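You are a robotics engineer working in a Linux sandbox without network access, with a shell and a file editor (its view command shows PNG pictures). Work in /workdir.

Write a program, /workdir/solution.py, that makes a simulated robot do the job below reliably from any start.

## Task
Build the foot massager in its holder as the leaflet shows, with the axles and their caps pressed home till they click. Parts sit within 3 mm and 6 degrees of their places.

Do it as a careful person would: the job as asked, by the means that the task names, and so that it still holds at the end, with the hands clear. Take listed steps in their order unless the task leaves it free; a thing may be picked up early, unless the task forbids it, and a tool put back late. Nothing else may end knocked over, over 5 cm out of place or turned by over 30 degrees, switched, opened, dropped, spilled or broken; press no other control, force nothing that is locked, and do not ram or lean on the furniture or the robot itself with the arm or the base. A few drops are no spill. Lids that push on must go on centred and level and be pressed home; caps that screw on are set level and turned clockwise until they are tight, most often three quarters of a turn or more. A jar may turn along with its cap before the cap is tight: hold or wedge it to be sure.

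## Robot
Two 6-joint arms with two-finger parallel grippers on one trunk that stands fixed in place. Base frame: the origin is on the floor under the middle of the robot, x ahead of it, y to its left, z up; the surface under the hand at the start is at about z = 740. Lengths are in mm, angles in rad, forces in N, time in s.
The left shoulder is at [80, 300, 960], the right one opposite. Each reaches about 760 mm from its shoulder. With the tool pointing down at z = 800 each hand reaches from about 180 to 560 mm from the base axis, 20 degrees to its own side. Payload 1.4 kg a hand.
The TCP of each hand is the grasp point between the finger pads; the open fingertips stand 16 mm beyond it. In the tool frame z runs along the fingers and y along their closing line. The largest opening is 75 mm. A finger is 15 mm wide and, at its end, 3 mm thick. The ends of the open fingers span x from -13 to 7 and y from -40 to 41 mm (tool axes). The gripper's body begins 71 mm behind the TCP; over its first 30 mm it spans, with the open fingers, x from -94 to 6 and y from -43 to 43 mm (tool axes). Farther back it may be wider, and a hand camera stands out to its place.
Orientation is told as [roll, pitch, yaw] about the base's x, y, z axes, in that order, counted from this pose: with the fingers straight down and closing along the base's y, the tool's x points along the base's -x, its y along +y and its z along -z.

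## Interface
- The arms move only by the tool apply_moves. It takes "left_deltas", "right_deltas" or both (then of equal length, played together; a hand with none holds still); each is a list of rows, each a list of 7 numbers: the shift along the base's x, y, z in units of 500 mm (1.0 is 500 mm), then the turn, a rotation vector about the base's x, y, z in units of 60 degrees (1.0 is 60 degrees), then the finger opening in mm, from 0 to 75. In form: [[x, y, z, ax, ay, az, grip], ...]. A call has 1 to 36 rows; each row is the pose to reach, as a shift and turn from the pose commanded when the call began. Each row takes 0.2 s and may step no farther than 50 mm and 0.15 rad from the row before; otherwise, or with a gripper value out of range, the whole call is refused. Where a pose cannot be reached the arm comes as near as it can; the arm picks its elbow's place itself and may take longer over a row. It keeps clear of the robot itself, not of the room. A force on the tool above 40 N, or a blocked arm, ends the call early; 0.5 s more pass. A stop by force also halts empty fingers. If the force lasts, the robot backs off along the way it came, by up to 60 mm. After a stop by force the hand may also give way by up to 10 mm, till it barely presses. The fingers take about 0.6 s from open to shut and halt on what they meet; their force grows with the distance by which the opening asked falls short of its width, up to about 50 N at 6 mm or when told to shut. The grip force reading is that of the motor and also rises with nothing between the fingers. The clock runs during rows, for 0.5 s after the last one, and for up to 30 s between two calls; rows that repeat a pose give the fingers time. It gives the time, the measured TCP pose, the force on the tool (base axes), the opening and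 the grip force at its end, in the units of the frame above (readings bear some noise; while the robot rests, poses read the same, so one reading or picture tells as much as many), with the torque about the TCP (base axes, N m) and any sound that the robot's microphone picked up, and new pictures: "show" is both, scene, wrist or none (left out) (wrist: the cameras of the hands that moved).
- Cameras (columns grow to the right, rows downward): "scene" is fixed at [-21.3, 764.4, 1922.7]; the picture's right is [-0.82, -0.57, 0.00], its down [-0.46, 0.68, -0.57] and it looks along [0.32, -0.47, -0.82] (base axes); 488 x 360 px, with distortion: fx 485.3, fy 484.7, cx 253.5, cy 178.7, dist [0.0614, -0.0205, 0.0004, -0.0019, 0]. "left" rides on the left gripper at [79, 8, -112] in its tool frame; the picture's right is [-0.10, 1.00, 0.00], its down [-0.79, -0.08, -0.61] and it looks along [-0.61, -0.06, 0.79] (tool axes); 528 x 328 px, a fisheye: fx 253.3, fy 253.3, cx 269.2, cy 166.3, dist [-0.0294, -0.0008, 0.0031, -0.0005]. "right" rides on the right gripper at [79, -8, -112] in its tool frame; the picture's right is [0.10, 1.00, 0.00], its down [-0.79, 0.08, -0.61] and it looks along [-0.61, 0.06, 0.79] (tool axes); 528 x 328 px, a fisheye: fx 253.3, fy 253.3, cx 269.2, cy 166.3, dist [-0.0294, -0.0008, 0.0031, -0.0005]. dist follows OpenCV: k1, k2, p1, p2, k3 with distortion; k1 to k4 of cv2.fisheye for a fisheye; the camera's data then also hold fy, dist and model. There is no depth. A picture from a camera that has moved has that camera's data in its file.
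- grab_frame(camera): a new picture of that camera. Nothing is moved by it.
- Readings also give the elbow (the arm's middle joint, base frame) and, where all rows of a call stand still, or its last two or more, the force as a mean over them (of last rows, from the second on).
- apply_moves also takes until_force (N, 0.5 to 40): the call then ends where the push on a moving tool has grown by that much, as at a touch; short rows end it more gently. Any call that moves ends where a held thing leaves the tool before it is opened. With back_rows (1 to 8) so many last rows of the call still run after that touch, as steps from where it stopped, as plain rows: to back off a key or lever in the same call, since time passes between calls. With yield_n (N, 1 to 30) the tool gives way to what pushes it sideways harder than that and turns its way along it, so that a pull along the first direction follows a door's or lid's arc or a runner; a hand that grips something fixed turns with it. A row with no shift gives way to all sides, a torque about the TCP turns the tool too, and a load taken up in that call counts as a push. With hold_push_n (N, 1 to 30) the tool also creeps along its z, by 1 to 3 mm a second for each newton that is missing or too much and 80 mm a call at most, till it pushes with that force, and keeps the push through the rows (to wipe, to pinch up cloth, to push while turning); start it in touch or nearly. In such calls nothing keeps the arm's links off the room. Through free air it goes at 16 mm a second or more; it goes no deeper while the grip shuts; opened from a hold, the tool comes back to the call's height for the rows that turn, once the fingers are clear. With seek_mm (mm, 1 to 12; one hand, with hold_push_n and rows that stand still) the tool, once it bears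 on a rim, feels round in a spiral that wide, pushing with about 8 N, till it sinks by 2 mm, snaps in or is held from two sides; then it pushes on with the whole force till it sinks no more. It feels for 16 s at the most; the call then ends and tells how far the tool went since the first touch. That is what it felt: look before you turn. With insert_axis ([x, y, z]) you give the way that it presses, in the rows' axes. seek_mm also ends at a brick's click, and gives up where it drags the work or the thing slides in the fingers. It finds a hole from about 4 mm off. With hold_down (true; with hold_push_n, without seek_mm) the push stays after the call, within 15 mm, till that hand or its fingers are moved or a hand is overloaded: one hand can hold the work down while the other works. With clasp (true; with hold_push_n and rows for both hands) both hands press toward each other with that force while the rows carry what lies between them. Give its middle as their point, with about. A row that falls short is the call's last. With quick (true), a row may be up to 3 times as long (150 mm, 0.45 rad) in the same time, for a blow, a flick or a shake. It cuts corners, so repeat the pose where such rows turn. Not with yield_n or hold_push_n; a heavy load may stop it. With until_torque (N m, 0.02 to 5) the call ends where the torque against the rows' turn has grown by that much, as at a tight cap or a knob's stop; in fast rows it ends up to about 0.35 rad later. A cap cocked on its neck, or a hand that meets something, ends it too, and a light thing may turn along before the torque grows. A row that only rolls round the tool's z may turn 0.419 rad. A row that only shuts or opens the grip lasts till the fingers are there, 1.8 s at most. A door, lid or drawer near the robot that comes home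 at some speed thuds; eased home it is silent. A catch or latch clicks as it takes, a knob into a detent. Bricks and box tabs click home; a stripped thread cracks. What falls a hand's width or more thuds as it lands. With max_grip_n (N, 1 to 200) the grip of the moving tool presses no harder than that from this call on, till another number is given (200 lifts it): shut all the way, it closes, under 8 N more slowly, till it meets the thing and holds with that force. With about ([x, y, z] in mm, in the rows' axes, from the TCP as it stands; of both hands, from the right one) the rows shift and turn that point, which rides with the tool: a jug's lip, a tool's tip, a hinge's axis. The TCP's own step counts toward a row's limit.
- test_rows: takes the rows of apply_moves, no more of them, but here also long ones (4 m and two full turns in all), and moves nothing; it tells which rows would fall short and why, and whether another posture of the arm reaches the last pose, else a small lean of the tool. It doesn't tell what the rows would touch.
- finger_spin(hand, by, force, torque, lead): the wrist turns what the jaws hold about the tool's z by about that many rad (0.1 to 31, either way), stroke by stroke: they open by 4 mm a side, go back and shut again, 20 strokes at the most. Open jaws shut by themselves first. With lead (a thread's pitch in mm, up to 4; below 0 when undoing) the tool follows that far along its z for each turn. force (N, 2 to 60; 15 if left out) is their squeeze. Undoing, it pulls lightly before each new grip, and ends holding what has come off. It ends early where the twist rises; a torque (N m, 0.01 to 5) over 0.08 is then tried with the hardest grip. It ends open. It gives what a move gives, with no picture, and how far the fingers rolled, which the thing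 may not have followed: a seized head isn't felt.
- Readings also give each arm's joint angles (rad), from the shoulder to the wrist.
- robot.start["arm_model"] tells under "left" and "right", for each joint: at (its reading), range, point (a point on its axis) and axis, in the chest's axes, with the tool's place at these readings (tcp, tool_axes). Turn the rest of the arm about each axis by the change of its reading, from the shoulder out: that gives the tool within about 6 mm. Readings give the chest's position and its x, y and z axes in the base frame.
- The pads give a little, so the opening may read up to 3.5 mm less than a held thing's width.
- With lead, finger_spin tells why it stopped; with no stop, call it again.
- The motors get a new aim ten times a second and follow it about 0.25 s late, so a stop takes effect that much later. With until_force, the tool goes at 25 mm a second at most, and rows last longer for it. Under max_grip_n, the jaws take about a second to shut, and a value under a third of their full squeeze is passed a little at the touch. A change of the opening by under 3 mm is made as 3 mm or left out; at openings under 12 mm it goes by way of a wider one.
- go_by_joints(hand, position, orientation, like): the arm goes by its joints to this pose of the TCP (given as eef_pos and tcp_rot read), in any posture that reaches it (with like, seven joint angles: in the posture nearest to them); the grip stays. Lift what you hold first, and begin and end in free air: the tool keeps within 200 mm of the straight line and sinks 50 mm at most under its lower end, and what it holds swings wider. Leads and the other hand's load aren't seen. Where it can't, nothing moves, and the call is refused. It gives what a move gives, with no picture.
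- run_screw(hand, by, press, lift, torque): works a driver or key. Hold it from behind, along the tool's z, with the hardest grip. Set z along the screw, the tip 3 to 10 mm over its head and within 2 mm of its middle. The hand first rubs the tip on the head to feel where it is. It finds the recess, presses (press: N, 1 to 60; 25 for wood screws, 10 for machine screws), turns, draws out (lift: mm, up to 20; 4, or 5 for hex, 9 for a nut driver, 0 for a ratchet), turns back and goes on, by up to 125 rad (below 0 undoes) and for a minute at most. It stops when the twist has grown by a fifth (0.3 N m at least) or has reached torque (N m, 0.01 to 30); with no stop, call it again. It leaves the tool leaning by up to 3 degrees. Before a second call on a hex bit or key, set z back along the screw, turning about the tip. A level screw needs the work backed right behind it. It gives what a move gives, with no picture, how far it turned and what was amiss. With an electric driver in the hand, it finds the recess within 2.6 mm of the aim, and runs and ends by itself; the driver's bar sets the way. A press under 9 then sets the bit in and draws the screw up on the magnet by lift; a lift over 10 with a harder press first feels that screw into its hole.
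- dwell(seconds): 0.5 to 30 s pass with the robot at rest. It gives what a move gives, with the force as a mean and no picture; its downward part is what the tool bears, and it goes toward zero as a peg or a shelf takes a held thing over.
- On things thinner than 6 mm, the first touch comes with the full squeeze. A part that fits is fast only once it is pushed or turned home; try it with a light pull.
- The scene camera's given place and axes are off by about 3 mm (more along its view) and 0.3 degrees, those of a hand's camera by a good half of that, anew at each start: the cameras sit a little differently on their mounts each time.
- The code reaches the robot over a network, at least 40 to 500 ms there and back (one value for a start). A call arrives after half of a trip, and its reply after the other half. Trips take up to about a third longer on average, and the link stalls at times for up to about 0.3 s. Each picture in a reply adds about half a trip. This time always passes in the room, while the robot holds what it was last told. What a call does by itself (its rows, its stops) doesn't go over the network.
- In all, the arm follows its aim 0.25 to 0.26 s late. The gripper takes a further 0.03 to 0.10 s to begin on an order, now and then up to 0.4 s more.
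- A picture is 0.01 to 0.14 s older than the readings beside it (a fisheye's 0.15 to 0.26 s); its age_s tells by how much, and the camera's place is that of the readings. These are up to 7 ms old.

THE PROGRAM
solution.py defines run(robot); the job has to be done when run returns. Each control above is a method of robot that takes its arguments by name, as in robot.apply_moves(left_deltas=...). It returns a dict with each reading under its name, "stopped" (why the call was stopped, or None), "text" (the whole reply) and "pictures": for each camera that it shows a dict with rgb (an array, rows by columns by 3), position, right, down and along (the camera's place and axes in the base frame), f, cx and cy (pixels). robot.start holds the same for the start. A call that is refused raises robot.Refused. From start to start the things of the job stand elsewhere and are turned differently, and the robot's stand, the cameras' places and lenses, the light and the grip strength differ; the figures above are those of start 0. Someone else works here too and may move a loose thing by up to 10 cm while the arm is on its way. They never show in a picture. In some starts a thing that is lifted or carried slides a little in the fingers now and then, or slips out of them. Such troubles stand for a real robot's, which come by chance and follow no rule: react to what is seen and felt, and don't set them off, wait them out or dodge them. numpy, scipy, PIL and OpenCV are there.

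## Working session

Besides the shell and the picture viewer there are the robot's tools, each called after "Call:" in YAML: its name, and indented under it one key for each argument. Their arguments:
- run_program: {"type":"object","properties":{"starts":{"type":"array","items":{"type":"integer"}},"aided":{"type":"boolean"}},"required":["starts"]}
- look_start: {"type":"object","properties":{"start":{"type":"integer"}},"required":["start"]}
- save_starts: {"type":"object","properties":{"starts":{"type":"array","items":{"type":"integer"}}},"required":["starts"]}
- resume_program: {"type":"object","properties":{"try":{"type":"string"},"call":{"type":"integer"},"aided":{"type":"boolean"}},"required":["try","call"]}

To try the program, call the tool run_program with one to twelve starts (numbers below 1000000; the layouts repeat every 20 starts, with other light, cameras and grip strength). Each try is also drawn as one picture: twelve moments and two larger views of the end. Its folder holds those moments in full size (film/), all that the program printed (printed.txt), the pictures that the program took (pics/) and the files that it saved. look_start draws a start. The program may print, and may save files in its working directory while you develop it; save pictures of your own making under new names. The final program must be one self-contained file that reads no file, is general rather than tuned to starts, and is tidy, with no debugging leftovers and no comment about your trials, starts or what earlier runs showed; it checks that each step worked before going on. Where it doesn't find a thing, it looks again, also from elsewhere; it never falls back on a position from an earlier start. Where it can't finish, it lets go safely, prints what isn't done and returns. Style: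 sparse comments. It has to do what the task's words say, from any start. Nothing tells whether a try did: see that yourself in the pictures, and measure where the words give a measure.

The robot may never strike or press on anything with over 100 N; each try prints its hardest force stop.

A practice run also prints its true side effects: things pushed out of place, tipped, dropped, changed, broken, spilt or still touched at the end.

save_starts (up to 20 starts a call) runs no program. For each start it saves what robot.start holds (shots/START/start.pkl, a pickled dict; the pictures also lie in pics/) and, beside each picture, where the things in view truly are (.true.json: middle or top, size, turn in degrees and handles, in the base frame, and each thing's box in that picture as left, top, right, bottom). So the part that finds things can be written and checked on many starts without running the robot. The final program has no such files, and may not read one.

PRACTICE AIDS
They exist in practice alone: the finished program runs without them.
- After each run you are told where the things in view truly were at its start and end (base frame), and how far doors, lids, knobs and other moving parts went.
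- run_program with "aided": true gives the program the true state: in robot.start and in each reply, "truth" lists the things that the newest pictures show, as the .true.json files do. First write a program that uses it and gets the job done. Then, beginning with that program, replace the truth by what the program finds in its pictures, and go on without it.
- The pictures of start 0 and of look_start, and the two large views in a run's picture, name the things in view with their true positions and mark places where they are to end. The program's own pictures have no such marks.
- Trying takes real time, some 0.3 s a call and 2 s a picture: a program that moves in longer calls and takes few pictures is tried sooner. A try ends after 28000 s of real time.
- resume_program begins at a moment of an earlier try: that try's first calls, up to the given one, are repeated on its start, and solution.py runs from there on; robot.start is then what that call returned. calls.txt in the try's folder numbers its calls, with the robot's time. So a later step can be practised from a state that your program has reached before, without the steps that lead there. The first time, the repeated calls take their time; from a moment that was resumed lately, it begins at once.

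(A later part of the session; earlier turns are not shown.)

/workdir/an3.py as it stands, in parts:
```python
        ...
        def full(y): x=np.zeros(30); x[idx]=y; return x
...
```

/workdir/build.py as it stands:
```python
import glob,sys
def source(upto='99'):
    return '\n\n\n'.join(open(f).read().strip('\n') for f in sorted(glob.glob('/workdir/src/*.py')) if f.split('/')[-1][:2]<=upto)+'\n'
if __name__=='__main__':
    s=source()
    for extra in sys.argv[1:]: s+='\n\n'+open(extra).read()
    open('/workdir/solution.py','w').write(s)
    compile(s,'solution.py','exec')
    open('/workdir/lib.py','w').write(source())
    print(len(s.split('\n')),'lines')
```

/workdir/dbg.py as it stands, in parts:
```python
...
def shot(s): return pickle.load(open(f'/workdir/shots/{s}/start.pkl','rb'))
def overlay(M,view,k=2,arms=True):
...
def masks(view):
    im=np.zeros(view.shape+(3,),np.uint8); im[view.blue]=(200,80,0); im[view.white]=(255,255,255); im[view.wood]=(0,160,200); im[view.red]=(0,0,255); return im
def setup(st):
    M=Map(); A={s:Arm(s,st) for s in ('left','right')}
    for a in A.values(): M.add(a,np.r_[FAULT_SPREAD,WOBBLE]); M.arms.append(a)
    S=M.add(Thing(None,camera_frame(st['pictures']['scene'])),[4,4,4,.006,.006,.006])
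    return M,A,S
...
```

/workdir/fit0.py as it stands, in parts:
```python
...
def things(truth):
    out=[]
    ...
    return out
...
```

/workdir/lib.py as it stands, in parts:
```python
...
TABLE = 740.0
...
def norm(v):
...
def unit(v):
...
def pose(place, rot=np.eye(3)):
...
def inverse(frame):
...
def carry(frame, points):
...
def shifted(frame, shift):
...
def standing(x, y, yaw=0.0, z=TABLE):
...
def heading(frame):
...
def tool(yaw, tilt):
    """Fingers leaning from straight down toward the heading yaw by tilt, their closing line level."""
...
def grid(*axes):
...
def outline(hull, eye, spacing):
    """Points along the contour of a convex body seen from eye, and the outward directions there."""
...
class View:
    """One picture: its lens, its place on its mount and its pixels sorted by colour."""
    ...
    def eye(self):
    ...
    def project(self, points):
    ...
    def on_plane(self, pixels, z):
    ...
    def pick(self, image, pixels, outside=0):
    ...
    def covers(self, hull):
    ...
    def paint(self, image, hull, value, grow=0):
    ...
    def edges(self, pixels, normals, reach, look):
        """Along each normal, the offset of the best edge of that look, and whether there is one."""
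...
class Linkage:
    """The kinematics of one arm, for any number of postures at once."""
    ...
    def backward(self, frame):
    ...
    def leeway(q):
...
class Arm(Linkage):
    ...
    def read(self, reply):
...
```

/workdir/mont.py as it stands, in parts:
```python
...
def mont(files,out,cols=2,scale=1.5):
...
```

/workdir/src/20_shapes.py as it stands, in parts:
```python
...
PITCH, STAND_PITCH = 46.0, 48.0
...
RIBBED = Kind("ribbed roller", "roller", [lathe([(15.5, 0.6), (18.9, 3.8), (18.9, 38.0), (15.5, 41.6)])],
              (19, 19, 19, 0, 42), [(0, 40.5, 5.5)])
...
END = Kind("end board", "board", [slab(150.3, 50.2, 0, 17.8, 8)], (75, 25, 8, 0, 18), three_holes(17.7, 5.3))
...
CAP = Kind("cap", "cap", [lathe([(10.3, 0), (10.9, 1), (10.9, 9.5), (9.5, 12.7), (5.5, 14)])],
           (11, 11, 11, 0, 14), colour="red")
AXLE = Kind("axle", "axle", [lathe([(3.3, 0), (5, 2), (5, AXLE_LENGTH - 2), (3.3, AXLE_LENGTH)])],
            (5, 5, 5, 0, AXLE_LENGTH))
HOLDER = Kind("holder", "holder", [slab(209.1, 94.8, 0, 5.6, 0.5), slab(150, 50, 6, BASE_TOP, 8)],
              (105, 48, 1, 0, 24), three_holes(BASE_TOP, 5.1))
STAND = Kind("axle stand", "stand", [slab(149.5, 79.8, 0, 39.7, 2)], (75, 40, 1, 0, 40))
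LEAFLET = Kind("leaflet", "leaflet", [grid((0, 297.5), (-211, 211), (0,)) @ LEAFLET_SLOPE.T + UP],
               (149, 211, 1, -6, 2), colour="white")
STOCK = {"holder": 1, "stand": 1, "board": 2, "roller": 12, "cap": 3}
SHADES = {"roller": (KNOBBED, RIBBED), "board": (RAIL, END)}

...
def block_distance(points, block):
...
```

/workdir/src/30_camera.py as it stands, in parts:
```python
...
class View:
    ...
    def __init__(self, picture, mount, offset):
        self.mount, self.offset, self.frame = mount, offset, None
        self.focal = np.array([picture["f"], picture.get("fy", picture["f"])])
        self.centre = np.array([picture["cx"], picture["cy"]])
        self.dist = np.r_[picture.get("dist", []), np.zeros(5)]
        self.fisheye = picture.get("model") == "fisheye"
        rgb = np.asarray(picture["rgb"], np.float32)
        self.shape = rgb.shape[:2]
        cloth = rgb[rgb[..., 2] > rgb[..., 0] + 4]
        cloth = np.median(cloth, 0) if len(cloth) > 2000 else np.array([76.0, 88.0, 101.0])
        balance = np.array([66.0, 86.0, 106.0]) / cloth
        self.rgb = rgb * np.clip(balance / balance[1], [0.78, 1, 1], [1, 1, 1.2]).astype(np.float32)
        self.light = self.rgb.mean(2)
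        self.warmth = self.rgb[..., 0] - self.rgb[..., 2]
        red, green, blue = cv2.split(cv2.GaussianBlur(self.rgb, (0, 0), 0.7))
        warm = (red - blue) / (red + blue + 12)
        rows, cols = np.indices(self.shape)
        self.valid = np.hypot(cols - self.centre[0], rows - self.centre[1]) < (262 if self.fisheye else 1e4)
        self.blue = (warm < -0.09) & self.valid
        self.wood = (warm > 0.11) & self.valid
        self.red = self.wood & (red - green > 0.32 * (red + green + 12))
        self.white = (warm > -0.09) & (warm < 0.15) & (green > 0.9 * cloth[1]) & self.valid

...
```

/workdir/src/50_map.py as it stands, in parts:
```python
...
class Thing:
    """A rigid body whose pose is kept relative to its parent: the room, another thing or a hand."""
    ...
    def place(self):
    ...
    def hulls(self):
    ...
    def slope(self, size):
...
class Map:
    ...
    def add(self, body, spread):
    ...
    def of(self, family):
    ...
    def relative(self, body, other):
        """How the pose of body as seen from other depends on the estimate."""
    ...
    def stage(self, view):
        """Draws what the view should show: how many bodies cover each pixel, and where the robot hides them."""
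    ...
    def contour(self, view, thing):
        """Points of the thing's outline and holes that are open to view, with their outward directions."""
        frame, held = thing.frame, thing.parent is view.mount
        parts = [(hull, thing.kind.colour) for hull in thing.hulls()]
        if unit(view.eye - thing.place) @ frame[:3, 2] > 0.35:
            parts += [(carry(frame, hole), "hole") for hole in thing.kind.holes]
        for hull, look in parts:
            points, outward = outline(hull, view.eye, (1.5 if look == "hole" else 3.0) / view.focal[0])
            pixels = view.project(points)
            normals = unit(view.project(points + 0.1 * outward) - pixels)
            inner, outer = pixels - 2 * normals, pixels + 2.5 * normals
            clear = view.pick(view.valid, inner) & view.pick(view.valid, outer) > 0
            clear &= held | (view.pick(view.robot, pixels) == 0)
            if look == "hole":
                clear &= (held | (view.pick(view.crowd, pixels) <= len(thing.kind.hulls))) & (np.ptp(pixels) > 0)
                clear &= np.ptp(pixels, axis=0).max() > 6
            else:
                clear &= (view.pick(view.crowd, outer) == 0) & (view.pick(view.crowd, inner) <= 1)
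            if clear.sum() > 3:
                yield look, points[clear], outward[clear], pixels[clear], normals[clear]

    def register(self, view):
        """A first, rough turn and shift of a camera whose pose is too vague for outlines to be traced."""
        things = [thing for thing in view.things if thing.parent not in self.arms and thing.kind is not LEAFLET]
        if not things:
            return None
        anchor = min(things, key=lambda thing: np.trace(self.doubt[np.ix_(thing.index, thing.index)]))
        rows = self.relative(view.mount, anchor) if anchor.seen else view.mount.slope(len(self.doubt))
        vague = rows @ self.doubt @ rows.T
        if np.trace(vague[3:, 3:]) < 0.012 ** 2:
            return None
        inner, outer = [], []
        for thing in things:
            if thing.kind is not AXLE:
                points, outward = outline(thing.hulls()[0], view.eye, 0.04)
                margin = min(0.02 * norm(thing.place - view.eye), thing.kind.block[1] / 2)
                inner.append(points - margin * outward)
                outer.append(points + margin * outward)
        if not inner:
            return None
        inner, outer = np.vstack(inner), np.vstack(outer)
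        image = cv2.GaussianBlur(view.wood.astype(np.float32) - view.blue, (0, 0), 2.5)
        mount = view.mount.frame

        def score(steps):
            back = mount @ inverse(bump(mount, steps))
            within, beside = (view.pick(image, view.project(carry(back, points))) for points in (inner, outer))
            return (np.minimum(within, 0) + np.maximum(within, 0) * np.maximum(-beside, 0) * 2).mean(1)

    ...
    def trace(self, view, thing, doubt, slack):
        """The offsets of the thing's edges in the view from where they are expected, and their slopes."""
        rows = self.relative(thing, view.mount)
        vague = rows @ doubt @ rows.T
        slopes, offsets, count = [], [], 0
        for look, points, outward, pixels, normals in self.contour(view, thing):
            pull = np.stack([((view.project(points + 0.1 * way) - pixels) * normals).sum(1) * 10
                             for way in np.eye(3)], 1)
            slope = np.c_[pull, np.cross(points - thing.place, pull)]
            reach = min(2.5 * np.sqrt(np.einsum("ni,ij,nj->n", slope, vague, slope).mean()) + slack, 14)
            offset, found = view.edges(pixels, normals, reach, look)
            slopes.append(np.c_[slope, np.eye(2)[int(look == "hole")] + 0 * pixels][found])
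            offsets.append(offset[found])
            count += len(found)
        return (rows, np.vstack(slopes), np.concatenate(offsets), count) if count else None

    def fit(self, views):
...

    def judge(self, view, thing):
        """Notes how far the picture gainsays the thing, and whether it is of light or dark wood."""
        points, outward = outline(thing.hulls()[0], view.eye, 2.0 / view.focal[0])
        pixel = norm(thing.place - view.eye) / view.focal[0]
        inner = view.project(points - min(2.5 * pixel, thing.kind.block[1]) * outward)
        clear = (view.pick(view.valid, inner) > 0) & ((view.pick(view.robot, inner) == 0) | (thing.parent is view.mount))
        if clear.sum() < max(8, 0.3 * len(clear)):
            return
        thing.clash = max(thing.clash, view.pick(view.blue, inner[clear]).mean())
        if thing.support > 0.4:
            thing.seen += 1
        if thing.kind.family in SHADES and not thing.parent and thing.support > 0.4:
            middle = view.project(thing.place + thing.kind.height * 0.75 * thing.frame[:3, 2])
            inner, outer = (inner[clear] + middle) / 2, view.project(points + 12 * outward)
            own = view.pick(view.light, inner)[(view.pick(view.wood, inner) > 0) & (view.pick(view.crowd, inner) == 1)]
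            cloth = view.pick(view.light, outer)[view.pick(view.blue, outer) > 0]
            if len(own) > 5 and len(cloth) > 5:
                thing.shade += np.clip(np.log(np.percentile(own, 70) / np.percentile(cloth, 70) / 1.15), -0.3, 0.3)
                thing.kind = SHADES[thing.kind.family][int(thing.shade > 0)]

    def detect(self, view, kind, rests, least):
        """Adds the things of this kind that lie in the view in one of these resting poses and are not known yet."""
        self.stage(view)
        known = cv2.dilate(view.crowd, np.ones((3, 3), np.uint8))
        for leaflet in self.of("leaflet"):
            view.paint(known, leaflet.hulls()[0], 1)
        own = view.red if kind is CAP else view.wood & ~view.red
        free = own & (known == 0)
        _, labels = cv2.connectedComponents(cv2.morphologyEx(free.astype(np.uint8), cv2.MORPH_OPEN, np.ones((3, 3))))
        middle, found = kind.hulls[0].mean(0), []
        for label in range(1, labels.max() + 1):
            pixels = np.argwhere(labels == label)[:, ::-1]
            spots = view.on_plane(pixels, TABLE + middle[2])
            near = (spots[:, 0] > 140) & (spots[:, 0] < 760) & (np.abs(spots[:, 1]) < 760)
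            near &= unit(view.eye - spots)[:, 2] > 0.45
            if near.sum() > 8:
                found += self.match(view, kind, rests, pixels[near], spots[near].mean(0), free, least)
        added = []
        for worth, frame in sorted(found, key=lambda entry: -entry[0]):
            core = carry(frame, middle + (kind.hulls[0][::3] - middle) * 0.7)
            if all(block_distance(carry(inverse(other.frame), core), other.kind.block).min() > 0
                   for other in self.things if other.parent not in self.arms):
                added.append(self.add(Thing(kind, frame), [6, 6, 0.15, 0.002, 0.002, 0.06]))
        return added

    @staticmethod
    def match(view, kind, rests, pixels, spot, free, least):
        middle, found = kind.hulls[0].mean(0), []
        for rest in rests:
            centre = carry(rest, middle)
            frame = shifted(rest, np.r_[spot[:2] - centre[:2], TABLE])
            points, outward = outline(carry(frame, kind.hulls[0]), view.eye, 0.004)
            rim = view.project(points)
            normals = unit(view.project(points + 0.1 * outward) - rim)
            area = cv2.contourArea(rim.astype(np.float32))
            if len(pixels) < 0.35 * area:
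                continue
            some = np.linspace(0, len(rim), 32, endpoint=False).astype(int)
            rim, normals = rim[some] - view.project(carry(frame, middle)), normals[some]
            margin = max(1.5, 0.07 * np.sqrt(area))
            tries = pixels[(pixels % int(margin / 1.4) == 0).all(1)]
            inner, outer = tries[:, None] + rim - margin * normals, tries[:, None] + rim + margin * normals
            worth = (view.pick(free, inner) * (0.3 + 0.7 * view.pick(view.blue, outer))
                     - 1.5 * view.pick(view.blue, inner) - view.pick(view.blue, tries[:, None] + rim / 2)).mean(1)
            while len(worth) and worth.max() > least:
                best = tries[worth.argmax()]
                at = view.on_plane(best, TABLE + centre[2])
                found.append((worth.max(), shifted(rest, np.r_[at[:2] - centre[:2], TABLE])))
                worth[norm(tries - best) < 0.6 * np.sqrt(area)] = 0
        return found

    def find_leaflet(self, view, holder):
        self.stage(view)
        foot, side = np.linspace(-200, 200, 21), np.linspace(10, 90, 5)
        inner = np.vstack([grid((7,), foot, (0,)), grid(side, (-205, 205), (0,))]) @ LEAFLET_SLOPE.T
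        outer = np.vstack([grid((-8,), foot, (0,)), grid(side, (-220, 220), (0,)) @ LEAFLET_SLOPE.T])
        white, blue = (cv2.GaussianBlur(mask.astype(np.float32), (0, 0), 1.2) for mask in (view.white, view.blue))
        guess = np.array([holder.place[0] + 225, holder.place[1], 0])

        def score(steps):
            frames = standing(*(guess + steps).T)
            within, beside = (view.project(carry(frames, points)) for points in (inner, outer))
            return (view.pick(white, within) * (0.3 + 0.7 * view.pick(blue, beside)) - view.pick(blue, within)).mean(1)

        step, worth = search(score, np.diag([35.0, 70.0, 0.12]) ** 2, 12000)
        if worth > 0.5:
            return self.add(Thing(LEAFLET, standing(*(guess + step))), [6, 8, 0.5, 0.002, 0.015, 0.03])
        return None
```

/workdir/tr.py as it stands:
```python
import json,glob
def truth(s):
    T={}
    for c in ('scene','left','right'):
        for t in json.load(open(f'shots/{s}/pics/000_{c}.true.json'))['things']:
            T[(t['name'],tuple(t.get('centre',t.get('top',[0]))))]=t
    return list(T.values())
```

```bash
cd /workdir && sed -i 's/red - green > 0.32 \*/red - green > 0.25 */' src/30_camera.py && python3 - <<'EOF'
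p='/workdir/src/50_map.py'; s=open(p).read()
s=s.replace("""        free = own & (known == 0)
""","""        free = (cv2.dilate(own.astype(np.uint8), np.ones((3, 3), np.uint8)) > 0) & ~view.blue & (known == 0)
""")
s=s.replace("""            margin = max(1.5, 0.07 * np.sqrt(area))
""","""            margin = max(1.6, 0.08 * np.sqrt(area))
""")
open(p,'w').write(s)
EOF
python3 t1.py 0 1 2 3 4 5 6 7 8 9 10 11 12 13 14 15 16 17 18 19
```

```text
0 2.0s {'holder': 1, 'stand': 0, 'board': 2, 'roller': 11, 'cap': 3, 'leaflet': 1} 13 91 13 181! 13 13 13! 166! 12 15 15 14 13 12
   leaflet [215.33 338.29   0.06] 6.1646662448207765
1 2.1s {'holder': 1, 'stand': 1, 'board': 2, 'roller': 10, 'cap': 3, 'leaflet': 1} 1 2 1 1 2! 100 2 0 2 0 1 2 134! 3
   leaflet [228.46  55.36   0.02] -1.1110107733006798
2 2.1s {'holder': 1, 'stand': 1, 'board': 2, 'roller': 10, 'cap': 2, 'leaflet': 1} 4 3 6 4 4 3 4 125! 6 6 9 127! 4 5
   leaflet [231.45  44.76   0.12] 2.6689874514237
3 2.0s {'holder': 1, 'stand': 1, 'board': 2, 'roller': 8, 'cap': 2, 'leaflet': 1} 1 155 2 62! 1 1 2 113! 2 232! 2! 1 2 1
   leaflet [217.78  72.07   0.09] -3.792678979844465
4 2.7s {'holder': 1, 'stand': 1, 'board': 2, 'roller': 10, 'cap': 1, 'leaflet': 1} 6 6 62! 5 135! 6 6 7 5! 7 6 6 5 8
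   leaflet [221.14  64.51   0.05] 5.171339107946697
5 1.8s {'holder': 2, 'stand': 0, 'board': 2, 'roller': 11, 'cap': 2, 'leaflet': 1} 7 7 7 7 8 7 8 8 7 7 7 119! 7 9
   leaflet [227.72 121.05   0.05] 3.7140567017808395
6 2.1s {'holder': 1, 'stand': 1, 'board': 1, 'roller': 14, 'cap': 3, 'leaflet': 1} 4 5 4 4 5 5 52! 4 5 4 5 5 6 5
   leaflet [225.12  20.24  -0.01] -0.9113324150880122
7 1.8s {'holder': 1, 'stand': 0, 'board': 1, 'roller': 9, 'cap': 1, 'leaflet': 1} 6 147! 6 81 5 7 150! 112! 4 5 6 7 6 7
   leaflet [203.23 -18.65   0.03] 6.613267704593037
8 2.1s {'holder': 1, 'stand': 1, 'board': 2, 'roller': 12, 'cap': 1, 'leaflet': 1} 3 3 3 4 2 2 4 4 3 3 3 3 2 3
   leaflet [219.45 137.99   0.  ] -3.8947913618895704
9 2.1s {'holder': 1, 'stand': 0, 'board': 0, 'roller': 10, 'cap': 3, 'leaflet': 0} 10 8 16 94 11! 18! 149! 8 135 9 16 165 12 114!
10 2.1s {'holder': 1, 'stand': 0, 'board': 2, 'roller': 12, 'cap': 2, 'leaflet': 0} 12 14! 13 15 13 11 14 14 13 14 14 13 89 9
11 2.1s {'holder': 1, 'stand': 1, 'board': 1, 'roller': 12, 'cap': 3, 'leaflet': 1} 10 11 6 8 7 7 52! 12 8 6 161! 7 5 7
   leaflet [211.75  84.59   0.09] 3.0555952844697605
12 1.7s {'holder': 1, 'stand': 1, 'board': 0, 'roller': 13, 'cap': 3, 'leaflet': 1} 7 87 6 4 7 6 59! 3 5 4 4 6 6 55!
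   leaflet [219.54 -19.15   0.  ] 5.502518351519931
13 2.2s {'holder': 0, 'stand': 1, 'board': 1, 'roller': 11, 'cap': 2, 'leaflet': 0} 4 5 4 6 3 3 6 4 4 78! 7 4 120! 61!
14 1.9s {'holder': 1, 'stand': 1, 'board': 1, 'roller': 11, 'cap': 3, 'leaflet': 1} 4 5 4 4 3 4 3 4 91! 5 4 3 168 60!
   leaflet [213.01  76.2    0.01] -3.064491559073568
15 2.0s {'holder': 1, 'stand': 1, 'board': 2, 'roller': 11, 'cap': 2, 'leaflet': 1} 6 5 6 4 6 6 4 3 5 5 3 5 93 6
   leaflet [203.33 151.1   -0.07] 3.8457653383930452
16 2.4s {'holder': 2, 'stand': 0, 'board': 2, 'roller': 12, 'cap': 3, 'leaflet': 1} 2 1 3! 2 3 3 3 3 3 1 2 3 2 6
   leaflet [211.68  23.35  -0.02] 2.5157674919586412
17 1.7s {'holder': 1, 'stand': 0, 'board': 2, 'roller': 10, 'cap': 3, 'leaflet': 1} 8 77! 8 223! 7 8 7 5! 8 8! 6 9 8 7
   leaflet [219.5  143.72   0.07] 1.8772752595142164
18 1.9s {'holder': 1, 'stand': 1, 'board': 2, 'roller': 11, 'cap': 3, 'leaflet': 1} 5 8 8 6 8 150! 4 4 6 7 5 5 12 6
   leaflet [212.83  83.4    0.02] -2.808087981397974
19 2.0s {'holder': 1, 'stand': 1, 'board': 1, 'roller': 10, 'cap': 3, 'leaflet': 1} 8 5 130! 7 126! 11 54! 3 6 4 6 172 6 8
   leaflet [232.44  30.62   0.05] -3.139757045525984
```

View /workdir/v/a.png

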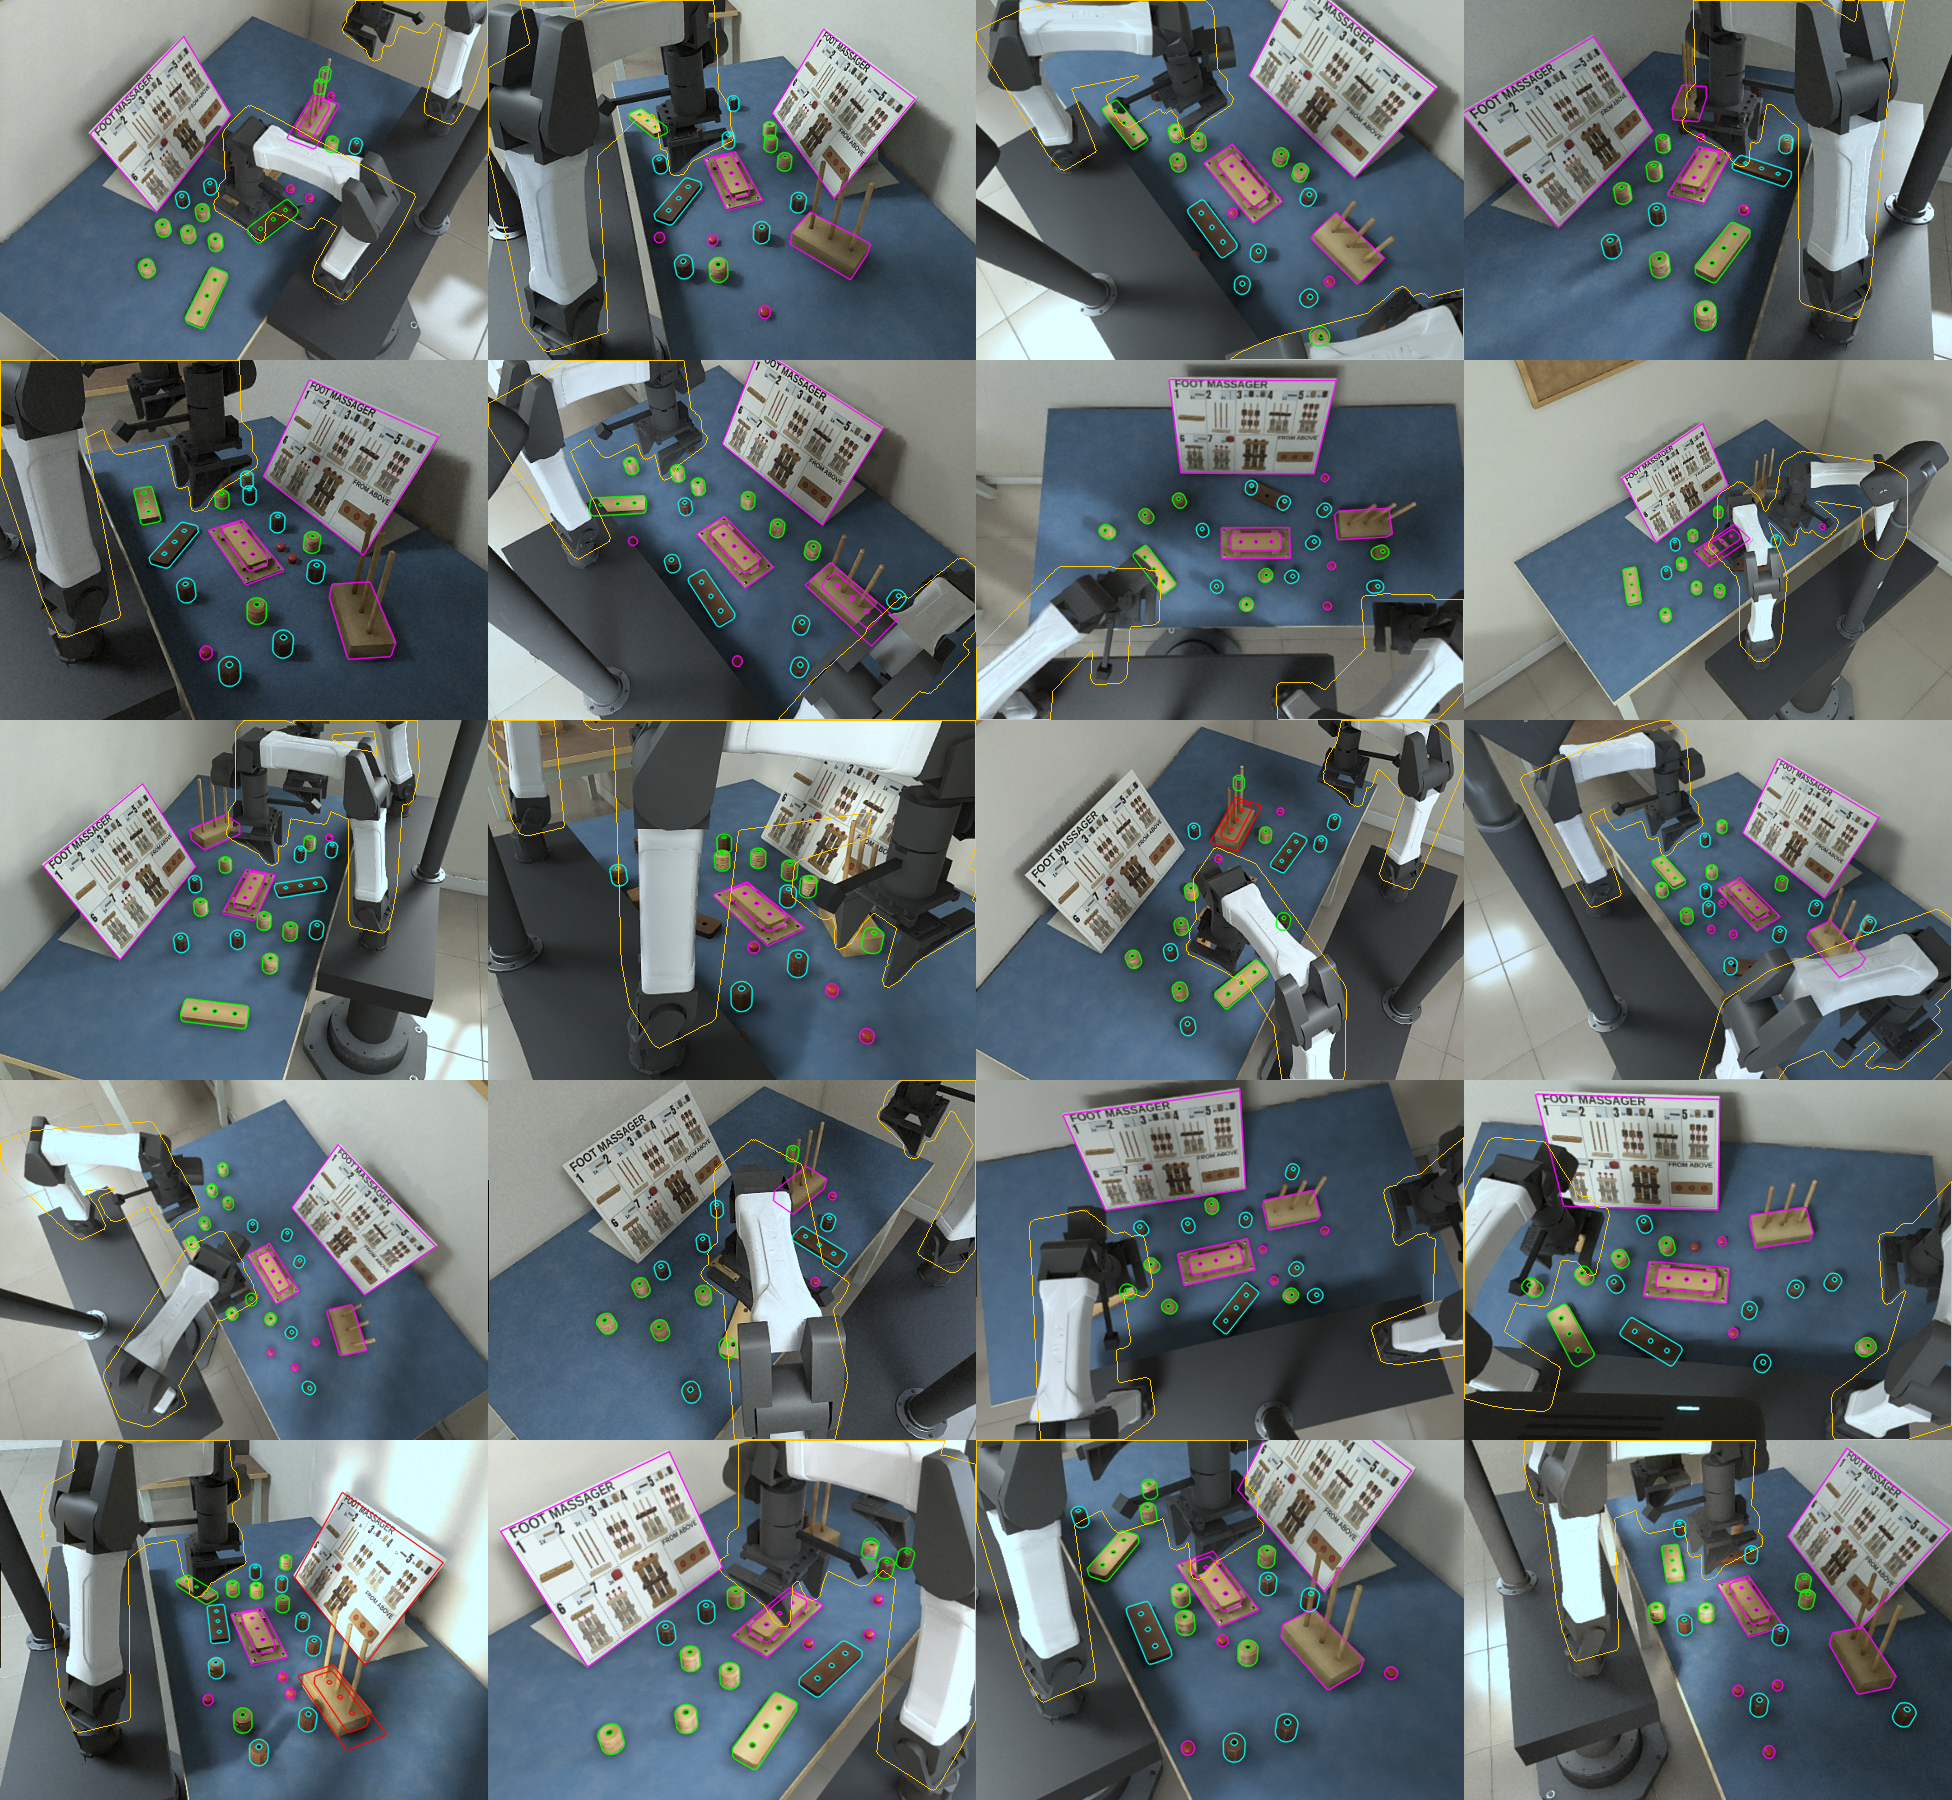

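```bash
cd /workdir && cat > t3.py <<'EOF'
from dbg import *
H={0:(400,60),1:None}
L_={s:Linkage(s) for s in(-1,1)}
def lee(l,F):
    q=l.backward(F); return l.leeway(q)
print('best leeway(rad)/tilt/s for board by width, z=990; rows x, cols y')
ys=np.arange(-275,176,50)
print('   ',ys)
for x in range(360,561,25):
    row=[]
    for y in ys:
        best=(-9,)
        for sg,l in L_.items():
            G=grid((np.pi/2,-np.pi/2),np.arange(-30,51,5),(-62,-23,23,62))
            F=pose(np.c_[np.full(len(G),x),y+G[:,2],np.full(len(G),990)],tool(G[:,0],G[:,1]))
            m=lee(l,F); i=m.argmax()
            best=max(best,(m[i],sg,G[i,1],G[i,2]))
        row.append('%5.2f%s%3d%4d'%(best[0],'LR'[best[1]>0],best[2],best[3]))
    print(x,' '.join(row))
EOF
python3 t3.py
```

```text
best leeway(rad)/tilt/s for board by width, z=990; rows x, cols y
    [-275 -225 -175 -125  -75  -25   25   75  125  175]
360  0.44L 50  62  0.78L 50  62  0.96L 50  62  0.97L 50  23  0.96L 50 -23  0.95L 50 -62  0.95R 50  62  0.96R 50  23  0.97R 50 -23  0.96R 50 -62
385  0.27R-30  62  0.64L 50  62  0.89L 50  62  0.90L 50  23  0.91L 50 -23  0.91L 50 -62  0.91R 50  62  0.91R 50  23  0.90R 50 -23  0.89R 50 -62
410  0.24R-30  62  0.46L 50  62  0.75L 50  62  0.84L 50  62  0.84L 50  23  0.84L 50 -62  0.84R 50  62  0.84R 50 -23  0.84R 50 -62  0.75R 50 -62
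435  0.21R-30  62  0.33R 50  62  0.57L 50  62  0.76L 50  62  0.76L 50  23  0.76L 50 -23  0.76R 50  23  0.76R 50 -23  0.76R 50 -62  0.57R 50 -62
460  0.16R-30  62  0.28R 50  62  0.43R 50  62  0.61L 50  62  0.66L 50  62  0.67R 50  62  0.67L 50 -62  0.66R 50 -62  0.61R 50 -62  0.43L 50 -62
485  0.10R-30  62  0.21R 50  62  0.35R 50  62  0.47R 50  62  0.56L 50  62  0.55L 50  23  0.55R 50 -23  0.56R 50 -62  0.47L 50 -62  0.35L 50 -62
510  0.01R-30  62  0.11R 50  62  0.26R 50  62  0.36R 50  62  0.38R 50  62  0.40L 50  62  0.40R 50 -62  0.38L 50 -62  0.36L 50 -62  0.26L 50 -62
535 -0.16L  0 -62 -0.04R-30  62  0.09R 50  62  0.12R 50  23  0.12R 50 -23  0.14R 50 -62  0.14L 50  62  0.12L 50  23  0.12L 50 -23  0.09L 50 -62
560 -0.16L  0 -62 -0.16L  0 -62 -0.16R 30  62 -0.16R 20  62 -0.16R 15  23 -0.16R 10  23 -0.16R  5  62 -0.16R  5  23 -0.16R  0  62 -0.16R  0  23
```

```bash
cd /workdir && python3 - <<'EOF'
p='/workdir/src/50_map.py'; s=open(p).read()
a=s.index('    def judge('); b=s.index('    def find_leaflet')
s=s[:a]+'''    @staticmethod
    def bare(view, thing, margin):
        """The share of the thing's outline, taken margin pixels inside, at which the view shows the table cloth."""
        hull = thing.hulls()[0]
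        if not view.covers(hull):
            return None
        points, outward = outline(hull, view.eye, 3.0 / view.focal[0])
        pixel = norm(thing.place - view.eye) / view.focal[0]
        inner = view.project(points - min(margin * pixel, thing.kind.block[1]) * outward)
        clear = view.pick(view.valid, inner) > 0
        if thing.parent is not view.mount:
            clear &= view.pick(view.robot, inner) == 0
        return view.pick(view.blue, inner[clear]).mean() if clear.sum() >= max(6, 0.3 * len(clear)) else None

    def judge(self, view, thing):
        """Notes how far the picture gainsays the thing, and whether it is of light or dark wood."""
        bare = self.bare(view, thing, 2.5)
        if bare is None:
            return
        thing.clash = max(thing.clash, bare)
        thing.seen += thing.support > 0.4
        if thing.kind.family in SHADES and not thing.parent and bare < 0.15:
            points, outward = outline(thing.hulls()[0], view.eye, 2.0 / view.focal[0])
            top = thing.place + thing.kind.height * 0.8 * thing.frame[:3, 2]
            inner, outer = view.project((points + top) / 2), view.project(points + 12 * outward)
            own = view.pick(view.light, inner)[(view.pick(view.wood, inner) > 0) & (view.pick(view.crowd, inner) == 1)]
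            cloth = view.pick(view.light, outer)[view.pick(view.blue, outer) > 0]
            if len(own) > 5 and len(cloth) > 5:
                thing.shade += np.clip(np.log(np.percentile(own, 70) / np.percentile(cloth, 70) / 1.15), -0.3, 0.3)
                thing.kind = SHADES[thing.kind.family][int(thing.shade > 0)]

    def detect(self, views, patterns):
        """Adds what lies on the table in one of the views, is not known yet and is gainsaid by none of them."""
        found, added = [], []
        for view in views:
            self.stage(view)
            found += [(worth, kind, frame, view) for worth, kind, frame in self.sightings(view, patterns)]
        for worth, kind, frame, view in sorted(found, key=lambda entry: -entry[0]):
            thing = Thing(kind, frame)
            middle = kind.hulls[0].mean(0)
            core = carry(frame, middle + (kind.hulls[0][::3] - middle) * [[[0.2]], [[0.5]], [[0.8]]]).reshape(-1, 3)
            if (len(self.of(kind.family)) >= STOCK[kind.family] + SURPLUS * (kind not in (HOLDER, STAND))
                    or np.mean(view.pick(view.crowd, view.project(core)) > 0) > 0.5
                    or any(block_distance(carry(inverse(other.frame), core), other.kind.block).min() < 0
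                           for other in self.things if other.parent not in self.arms)
                    or any((self.bare(other, thing, 5) or 0) > 0.5 for other in views)):
                continue
            added.append(self.add(thing, [60, 60, 0.15, 0.002, 0.002, 0.2]))
            for k in (-1, 0, 1) if kind is STAND else ():
                self.add(Thing(AXLE, pose([k * STAND_PITCH, 0, 8]), thing), [0.7, 0.7, 0.2, 0.015, 0.015, 0])
            for other in views:
                self.stage(other)
        return added

    def sightings(self, view, patterns):
        known = cv2.dilate(view.crowd, np.ones((3, 3), np.uint8))
        for leaflet in self.of("leaflet"):
            view.paint(known, leaflet.hulls()[0], 1)
        for colour, own in (("wood", view.wood & ~view.red), ("red", view.red)):
            free = (cv2.dilate(own.astype(np.uint8), np.ones((3, 3), np.uint8)) > 0) & ~view.blue & (known == 0)
            count, labels = cv2.connectedComponents(cv2.morphologyEx(free.astype(np.uint8), cv2.MORPH_OPEN, np.ones((3, 3))))
            for label in range(1, count):
                pixels = np.argwhere(labels == label)[:, ::-1]
                spots = view.on_plane(pixels, TABLE + 12)
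                near = (spots[:, 0] > 140) & (spots[:, 0] < 760) & (np.abs(spots[:, 1]) < 760)
                near &= unit(view.eye - spots)[:, 2] > 0.45
                for kind, rests in patterns if near.sum() > 8 else ():
                    if kind.colour == colour:
                        yield from self.match(view, kind, rests, pixels[near], spots[near].mean(0), free)

    @staticmethod
    def match(view, kind, rests, pixels, spot, free):
        """Slides the outline of the kind, in each of its resting poses, over a patch of pixels."""
        middle = kind.hulls[0].mean(0)
        for rest in rests:
            centre = carry(rest, middle)
            frame = shifted(rest, np.r_[spot[:2] - centre[:2], TABLE])
            points, outward = outline(carry(frame, kind.hulls[0]), view.eye, 0.004)
            rim = view.project(points)
            area = cv2.contourArea(rim.astype(np.float32))
            if len(pixels) < 0.2 * area:
                return
            some = np.linspace(0, len(rim), 32, endpoint=False).astype(int)
            normals = unit(view.project(points + 0.1 * outward) - rim)[some]
            rim = rim[some] - view.project(carry(frame, middle))
            margin = min(max(1.6, 0.08 * np.sqrt(area)), 0.2 * norm(rim).min() + 1)
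            tries = pixels[(pixels % max(int(margin / 1.4), 1) == 0).all(1)]
            inner, outer, core = (tries[:, None] + ring for ring in (rim - margin * normals, rim + margin * normals, rim / 2))
            worth = (view.pick(free, inner) * (0.35 + 0.65 * view.pick(view.blue, outer)) - 0.3 * view.pick(free, outer)
                     - view.pick(view.blue, inner) - view.pick(view.blue, core)).mean(1)
            while len(worth) and worth.max() > 0.5:
                best = tries[worth.argmax()]
                at = view.on_plane(best, TABLE + centre[2])
                yield worth.max() + 0.5 * (kind.block[0] > 50), kind, shifted(rest, np.r_[at[:2] - centre[:2], TABLE])
                worth[norm(tries - best) < 0.6 * np.sqrt(area)] = 0

'''+s[b:]
s=s.replace("return self.add(Thing(LEAFLET, standing(*(guess + step))), [6, 8, 0.5, 0.002, 0.015, 0.03])","return self.add(Thing(LEAFLET, standing(*(guess + step))), [40, 40, 0.5, 0.002, 0.015, 0.1])")
s=s.replace("""            offset, found = view.edges(pixels, normals, reach, look)
""","""            offset, found = view.edges(pixels, normals, reach if thing.seen else min(reach, slack + 2), look)
""")
s=s.replace("""        things = [thing for thing in view.things if thing.parent not in self.arms and thing.kind is not LEAFLET]
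        if not things:
            return None
        anchor = min(things, key=lambda thing: np.trace(self.doubt[np.ix_(thing.index, thing.index)]))
        rows = self.relative(view.mount, anchor) if anchor.seen else view.mount.slope(len(self.doubt))
        vague = rows @ self.doubt @ rows.T
        if np.trace(vague[3:, 3:]) < 0.012 ** 2:
            return None
        inner, outer = [], []
        for thing in things:
            if thing.kind is not AXLE:
                points, outward = outline(thing.hulls()[0], view.eye, 0.04)
                margin = min(0.02 * norm(thing.place - view.eye), thing.kind.block[1] / 2)
                inner.append(points - margin * outward)
                outer.append(points + margin * outward)
        if not inner:
            return None
""","""        things = [thing for thing in view.things if thing.parent not in self.arms and thing.kind not in (LEAFLET, AXLE)]
        anchors = self.of("holder")
        rows = self.relative(view.mount, anchors[0]) if anchors else view.mount.slope(len(self.doubt))
        vague = rows @ self.doubt @ rows.T
        if not things or np.trace(vague[3:, 3:]) < 0.015 ** 2:
            return None
        inner, outer = [], []
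        for thing in things:
            points, outward = outline(thing.hulls()[0], view.eye, 0.04)
            margin = min(0.02 * norm(thing.place - view.eye), thing.kind.block[1] / 2)
            inner.append(points - margin * outward)
            outer.append(points + margin * outward)
""")
s=s.replace(" & (np.ptp(pixels) > 0)","").replace("clear &= (held | (view.pick(view.crowd, pixels) <= len(thing.kind.hulls)))","clear &= held | (view.pick(view.crowd, pixels) <= len(thing.kind.hulls))")
open(p,'w').write(s)
p='/workdir/src/20_shapes.py'; s=open(p).read()
s=s.replace('''STOCK = {"holder": 1, "stand": 1, "board": 2, "roller": 12, "cap": 3}
''','''STOCK, SURPLUS = {"holder": 1, "stand": 1, "board": 2, "roller": 12, "cap": 3, "axle": 3}, 3
ANY_WAY = standing(0, 0, np.radians(np.arange(0, 180, 5)), 0)
UPRIGHT = [(HOLDER, standing(0, 0, np.radians([86, 90, 94]), 0)), (STAND, ANY_WAY), (END, ANY_WAY),
           (RIBBED, ANY_WAY[:1]), (CAP, ANY_WAY[:1])]
''')
open(p,'w').write(s)
EOF
cat > t1.py <<'EOF'
from dbg import *
ims=[]
for s in map(int,sys.argv[1:]):
    st=shot(s); M,A,S=setup(st); t0=time.time()
    v=View(st['pictures']['scene'],S,np.eye(4))
    M.detect([v],UPRIGHT)
    if M.of('holder'): M.find_leaflet(v,M.of('holder')[0])
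    M.fit([v])
    T=truth(s); out=[]
    for t in T:
        if 'axle' in t['name']: continue
        d=[norm(x.place[:2]-t['centre'][:2]) for x in M.things]
        if not d: continue
        x=M.things[np.argmin(d)]
        out.append('%.0f%s'%(min(d),'' if x.kind.name==t['name'] else '!'))
    print(s,'%.1fs'%(time.time()-t0),[len(M.of(f)) for f in list(STOCK)+['leaflet']],' '.join(out),'H',[h.place[:2].round() for h in M.of('holder')],'S',[(h.place[:2].round(),np.degrees(heading(h.frame)).round()) for h in M.of('stand')])
    ims.append(overlay(M,v,1))
    if len(sys.argv)<5: ims[-1]=overlay(M,v,2); ims.append(cv2.resize(masks(v),None,fx=2,fy=2,interpolation=0))
mont(ims,'v/a.png',2 if len(sys.argv)<5 else 4,1)
EOF
python3 t1.py 0 1 2 3 4 5 6 7 8 9 10 11 12 13 14 15 16 17 18 19 | sed 's/array//g; s/np.float64//g'
```

```text
0 1.9s [0, 1, 2, 9, 3, 3, 0] 9 85 8 194! 8 9 9! 130! 7 11 12 10 9 8 H [] S [(([ 413., -215.]), (98.0))]
1 2.5s [1, 1, 2, 10, 3, 3, 1] 5 4 5 2 6 99! 2 3 6 3 2 6 135! 6 H [([430., 104.])] S [(([ 560., -190.]), (122.0))]
2 2.4s [1, 1, 2, 10, 2, 3, 1] 5 2! 5 3 5 2 3 127! 5 5 8 129! 5 6 H [([379.,  54.])] S [(([ 467., -236.]), (95.0))]
3 2.3s [1, 1, 2, 9, 2, 3, 1] 2 155! 3 3 2 3 2 104! 3 212! 3 2 3 2 H [([ 431., -103.])] S [(([ 580., -400.]), (101.0))]
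4 2.5s [1, 1, 3, 9, 3, 3, 1] 67! 3 23! 3 127! 3 3 4 4! 4 4 4 3 5 H [([428., -98.])] S [(([ 527., -399.]), (67.0))]
5 2.5s [1, 1, 2, 11, 2, 3, 1] 6 5 7 4 8 6 5 5 6 3 5 119! 7 9 H [([379., 156.])] S [(([ 500., -117.]), (94.0))]
6 2.3s [1, 1, 2, 12, 3, 3, 1] 3 2 4 3 5 4 2 3 4 2 2 3 5 5 H [([ 479., -248.])] S [(([ 530., -572.]), (93.0))]
7 1.6s [0, 1, 1, 9, 1, 3, 0] 6 149! 5 80 4 6 139! 113! 4 6 6 6 5 6 H [] S [(([525.,  80.]), (90.0))]
8 2.6s [1, 1, 2, 12, 1, 3, 1] 5 5 5 4 6 6 2 4 6 5 5 5 7 6 H [([432.,  95.])] S [(([ 640., -158.]), (57.0))]
9 1.9s [1, 0, 0, 10, 3, 0, 0] 8 7 14 101 10! 16! 148! 6 131 7 13 155 9 123! H [([424.,   4.])] S []
10 1.9s [0, 1, 2, 11, 2, 3, 0] 7 9! 10 13 8 6 12 14 7 15 14 8 93 8 H [] S [(([ 590., -402.]), (95.0))]
11 2.1s [1, 1, 2, 11, 3, 3, 1] 7 8 4 6 6 5 3 7 7 5 114! 5 4 6 H [([485., 150.])] S [(([ 577., -140.]), (82.0))]
12 1.6s [1, 1, 0, 13, 3, 3, 1] 4 84 4 1 3 2 57! 1 3 1 1 2 3 52! H [([530., -99.])] S [(([ 638., -395.]), (73.0))]
13 1.6s [0, 0, 3, 10, 2, 0, 0] 5 6 5 7 5 4 7 4 5 77! 7 6 120! 4 H [] S []
14 2.1s [1, 1, 1, 11, 3, 3, 1] 4 4 4 3 4 4 3 3 87! 4 3 4 165! 56! H [([381.,  53.])] S [(([ 480., -193.]), (89.0))]
15 2.2s [1, 1, 2, 11, 3, 3, 1] 6 5 7 5 6 6 5 3 5 4 3 6 94 7 H [([377.,  54.])] S [(([ 545., -177.]), (105.0))]
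16 2.3s [1, 1, 2, 12, 3, 3, 1] 2 2 2! 4 1 2 2 4 1 1 3 1 1 2 H [([430.,  -2.])] S [(([ 525., -273.]), (96.0))]
17 1.7s [1, 0, 2, 10, 3, 0, 1] 4 76! 4 225! 4 4 6 3! 5 13! 5 5 5 4 H [([476.,  51.])] S []
18 1.8s [1, 1, 2, 10, 3, 3, 1] 3 83! 5 3 5 151! 2 2 4 5 3 5 12 4 H [([433., -98.])] S [(([ 527., -358.]), (93.0))]
19 1.8s [1, 1, 2, 9, 3, 3, 1] 7 4 125! 5 84! 10 7 2 5 2 5 168 5 7 H [([ 481., -145.])] S [(([ 634., -422.]), (82.0))]
```

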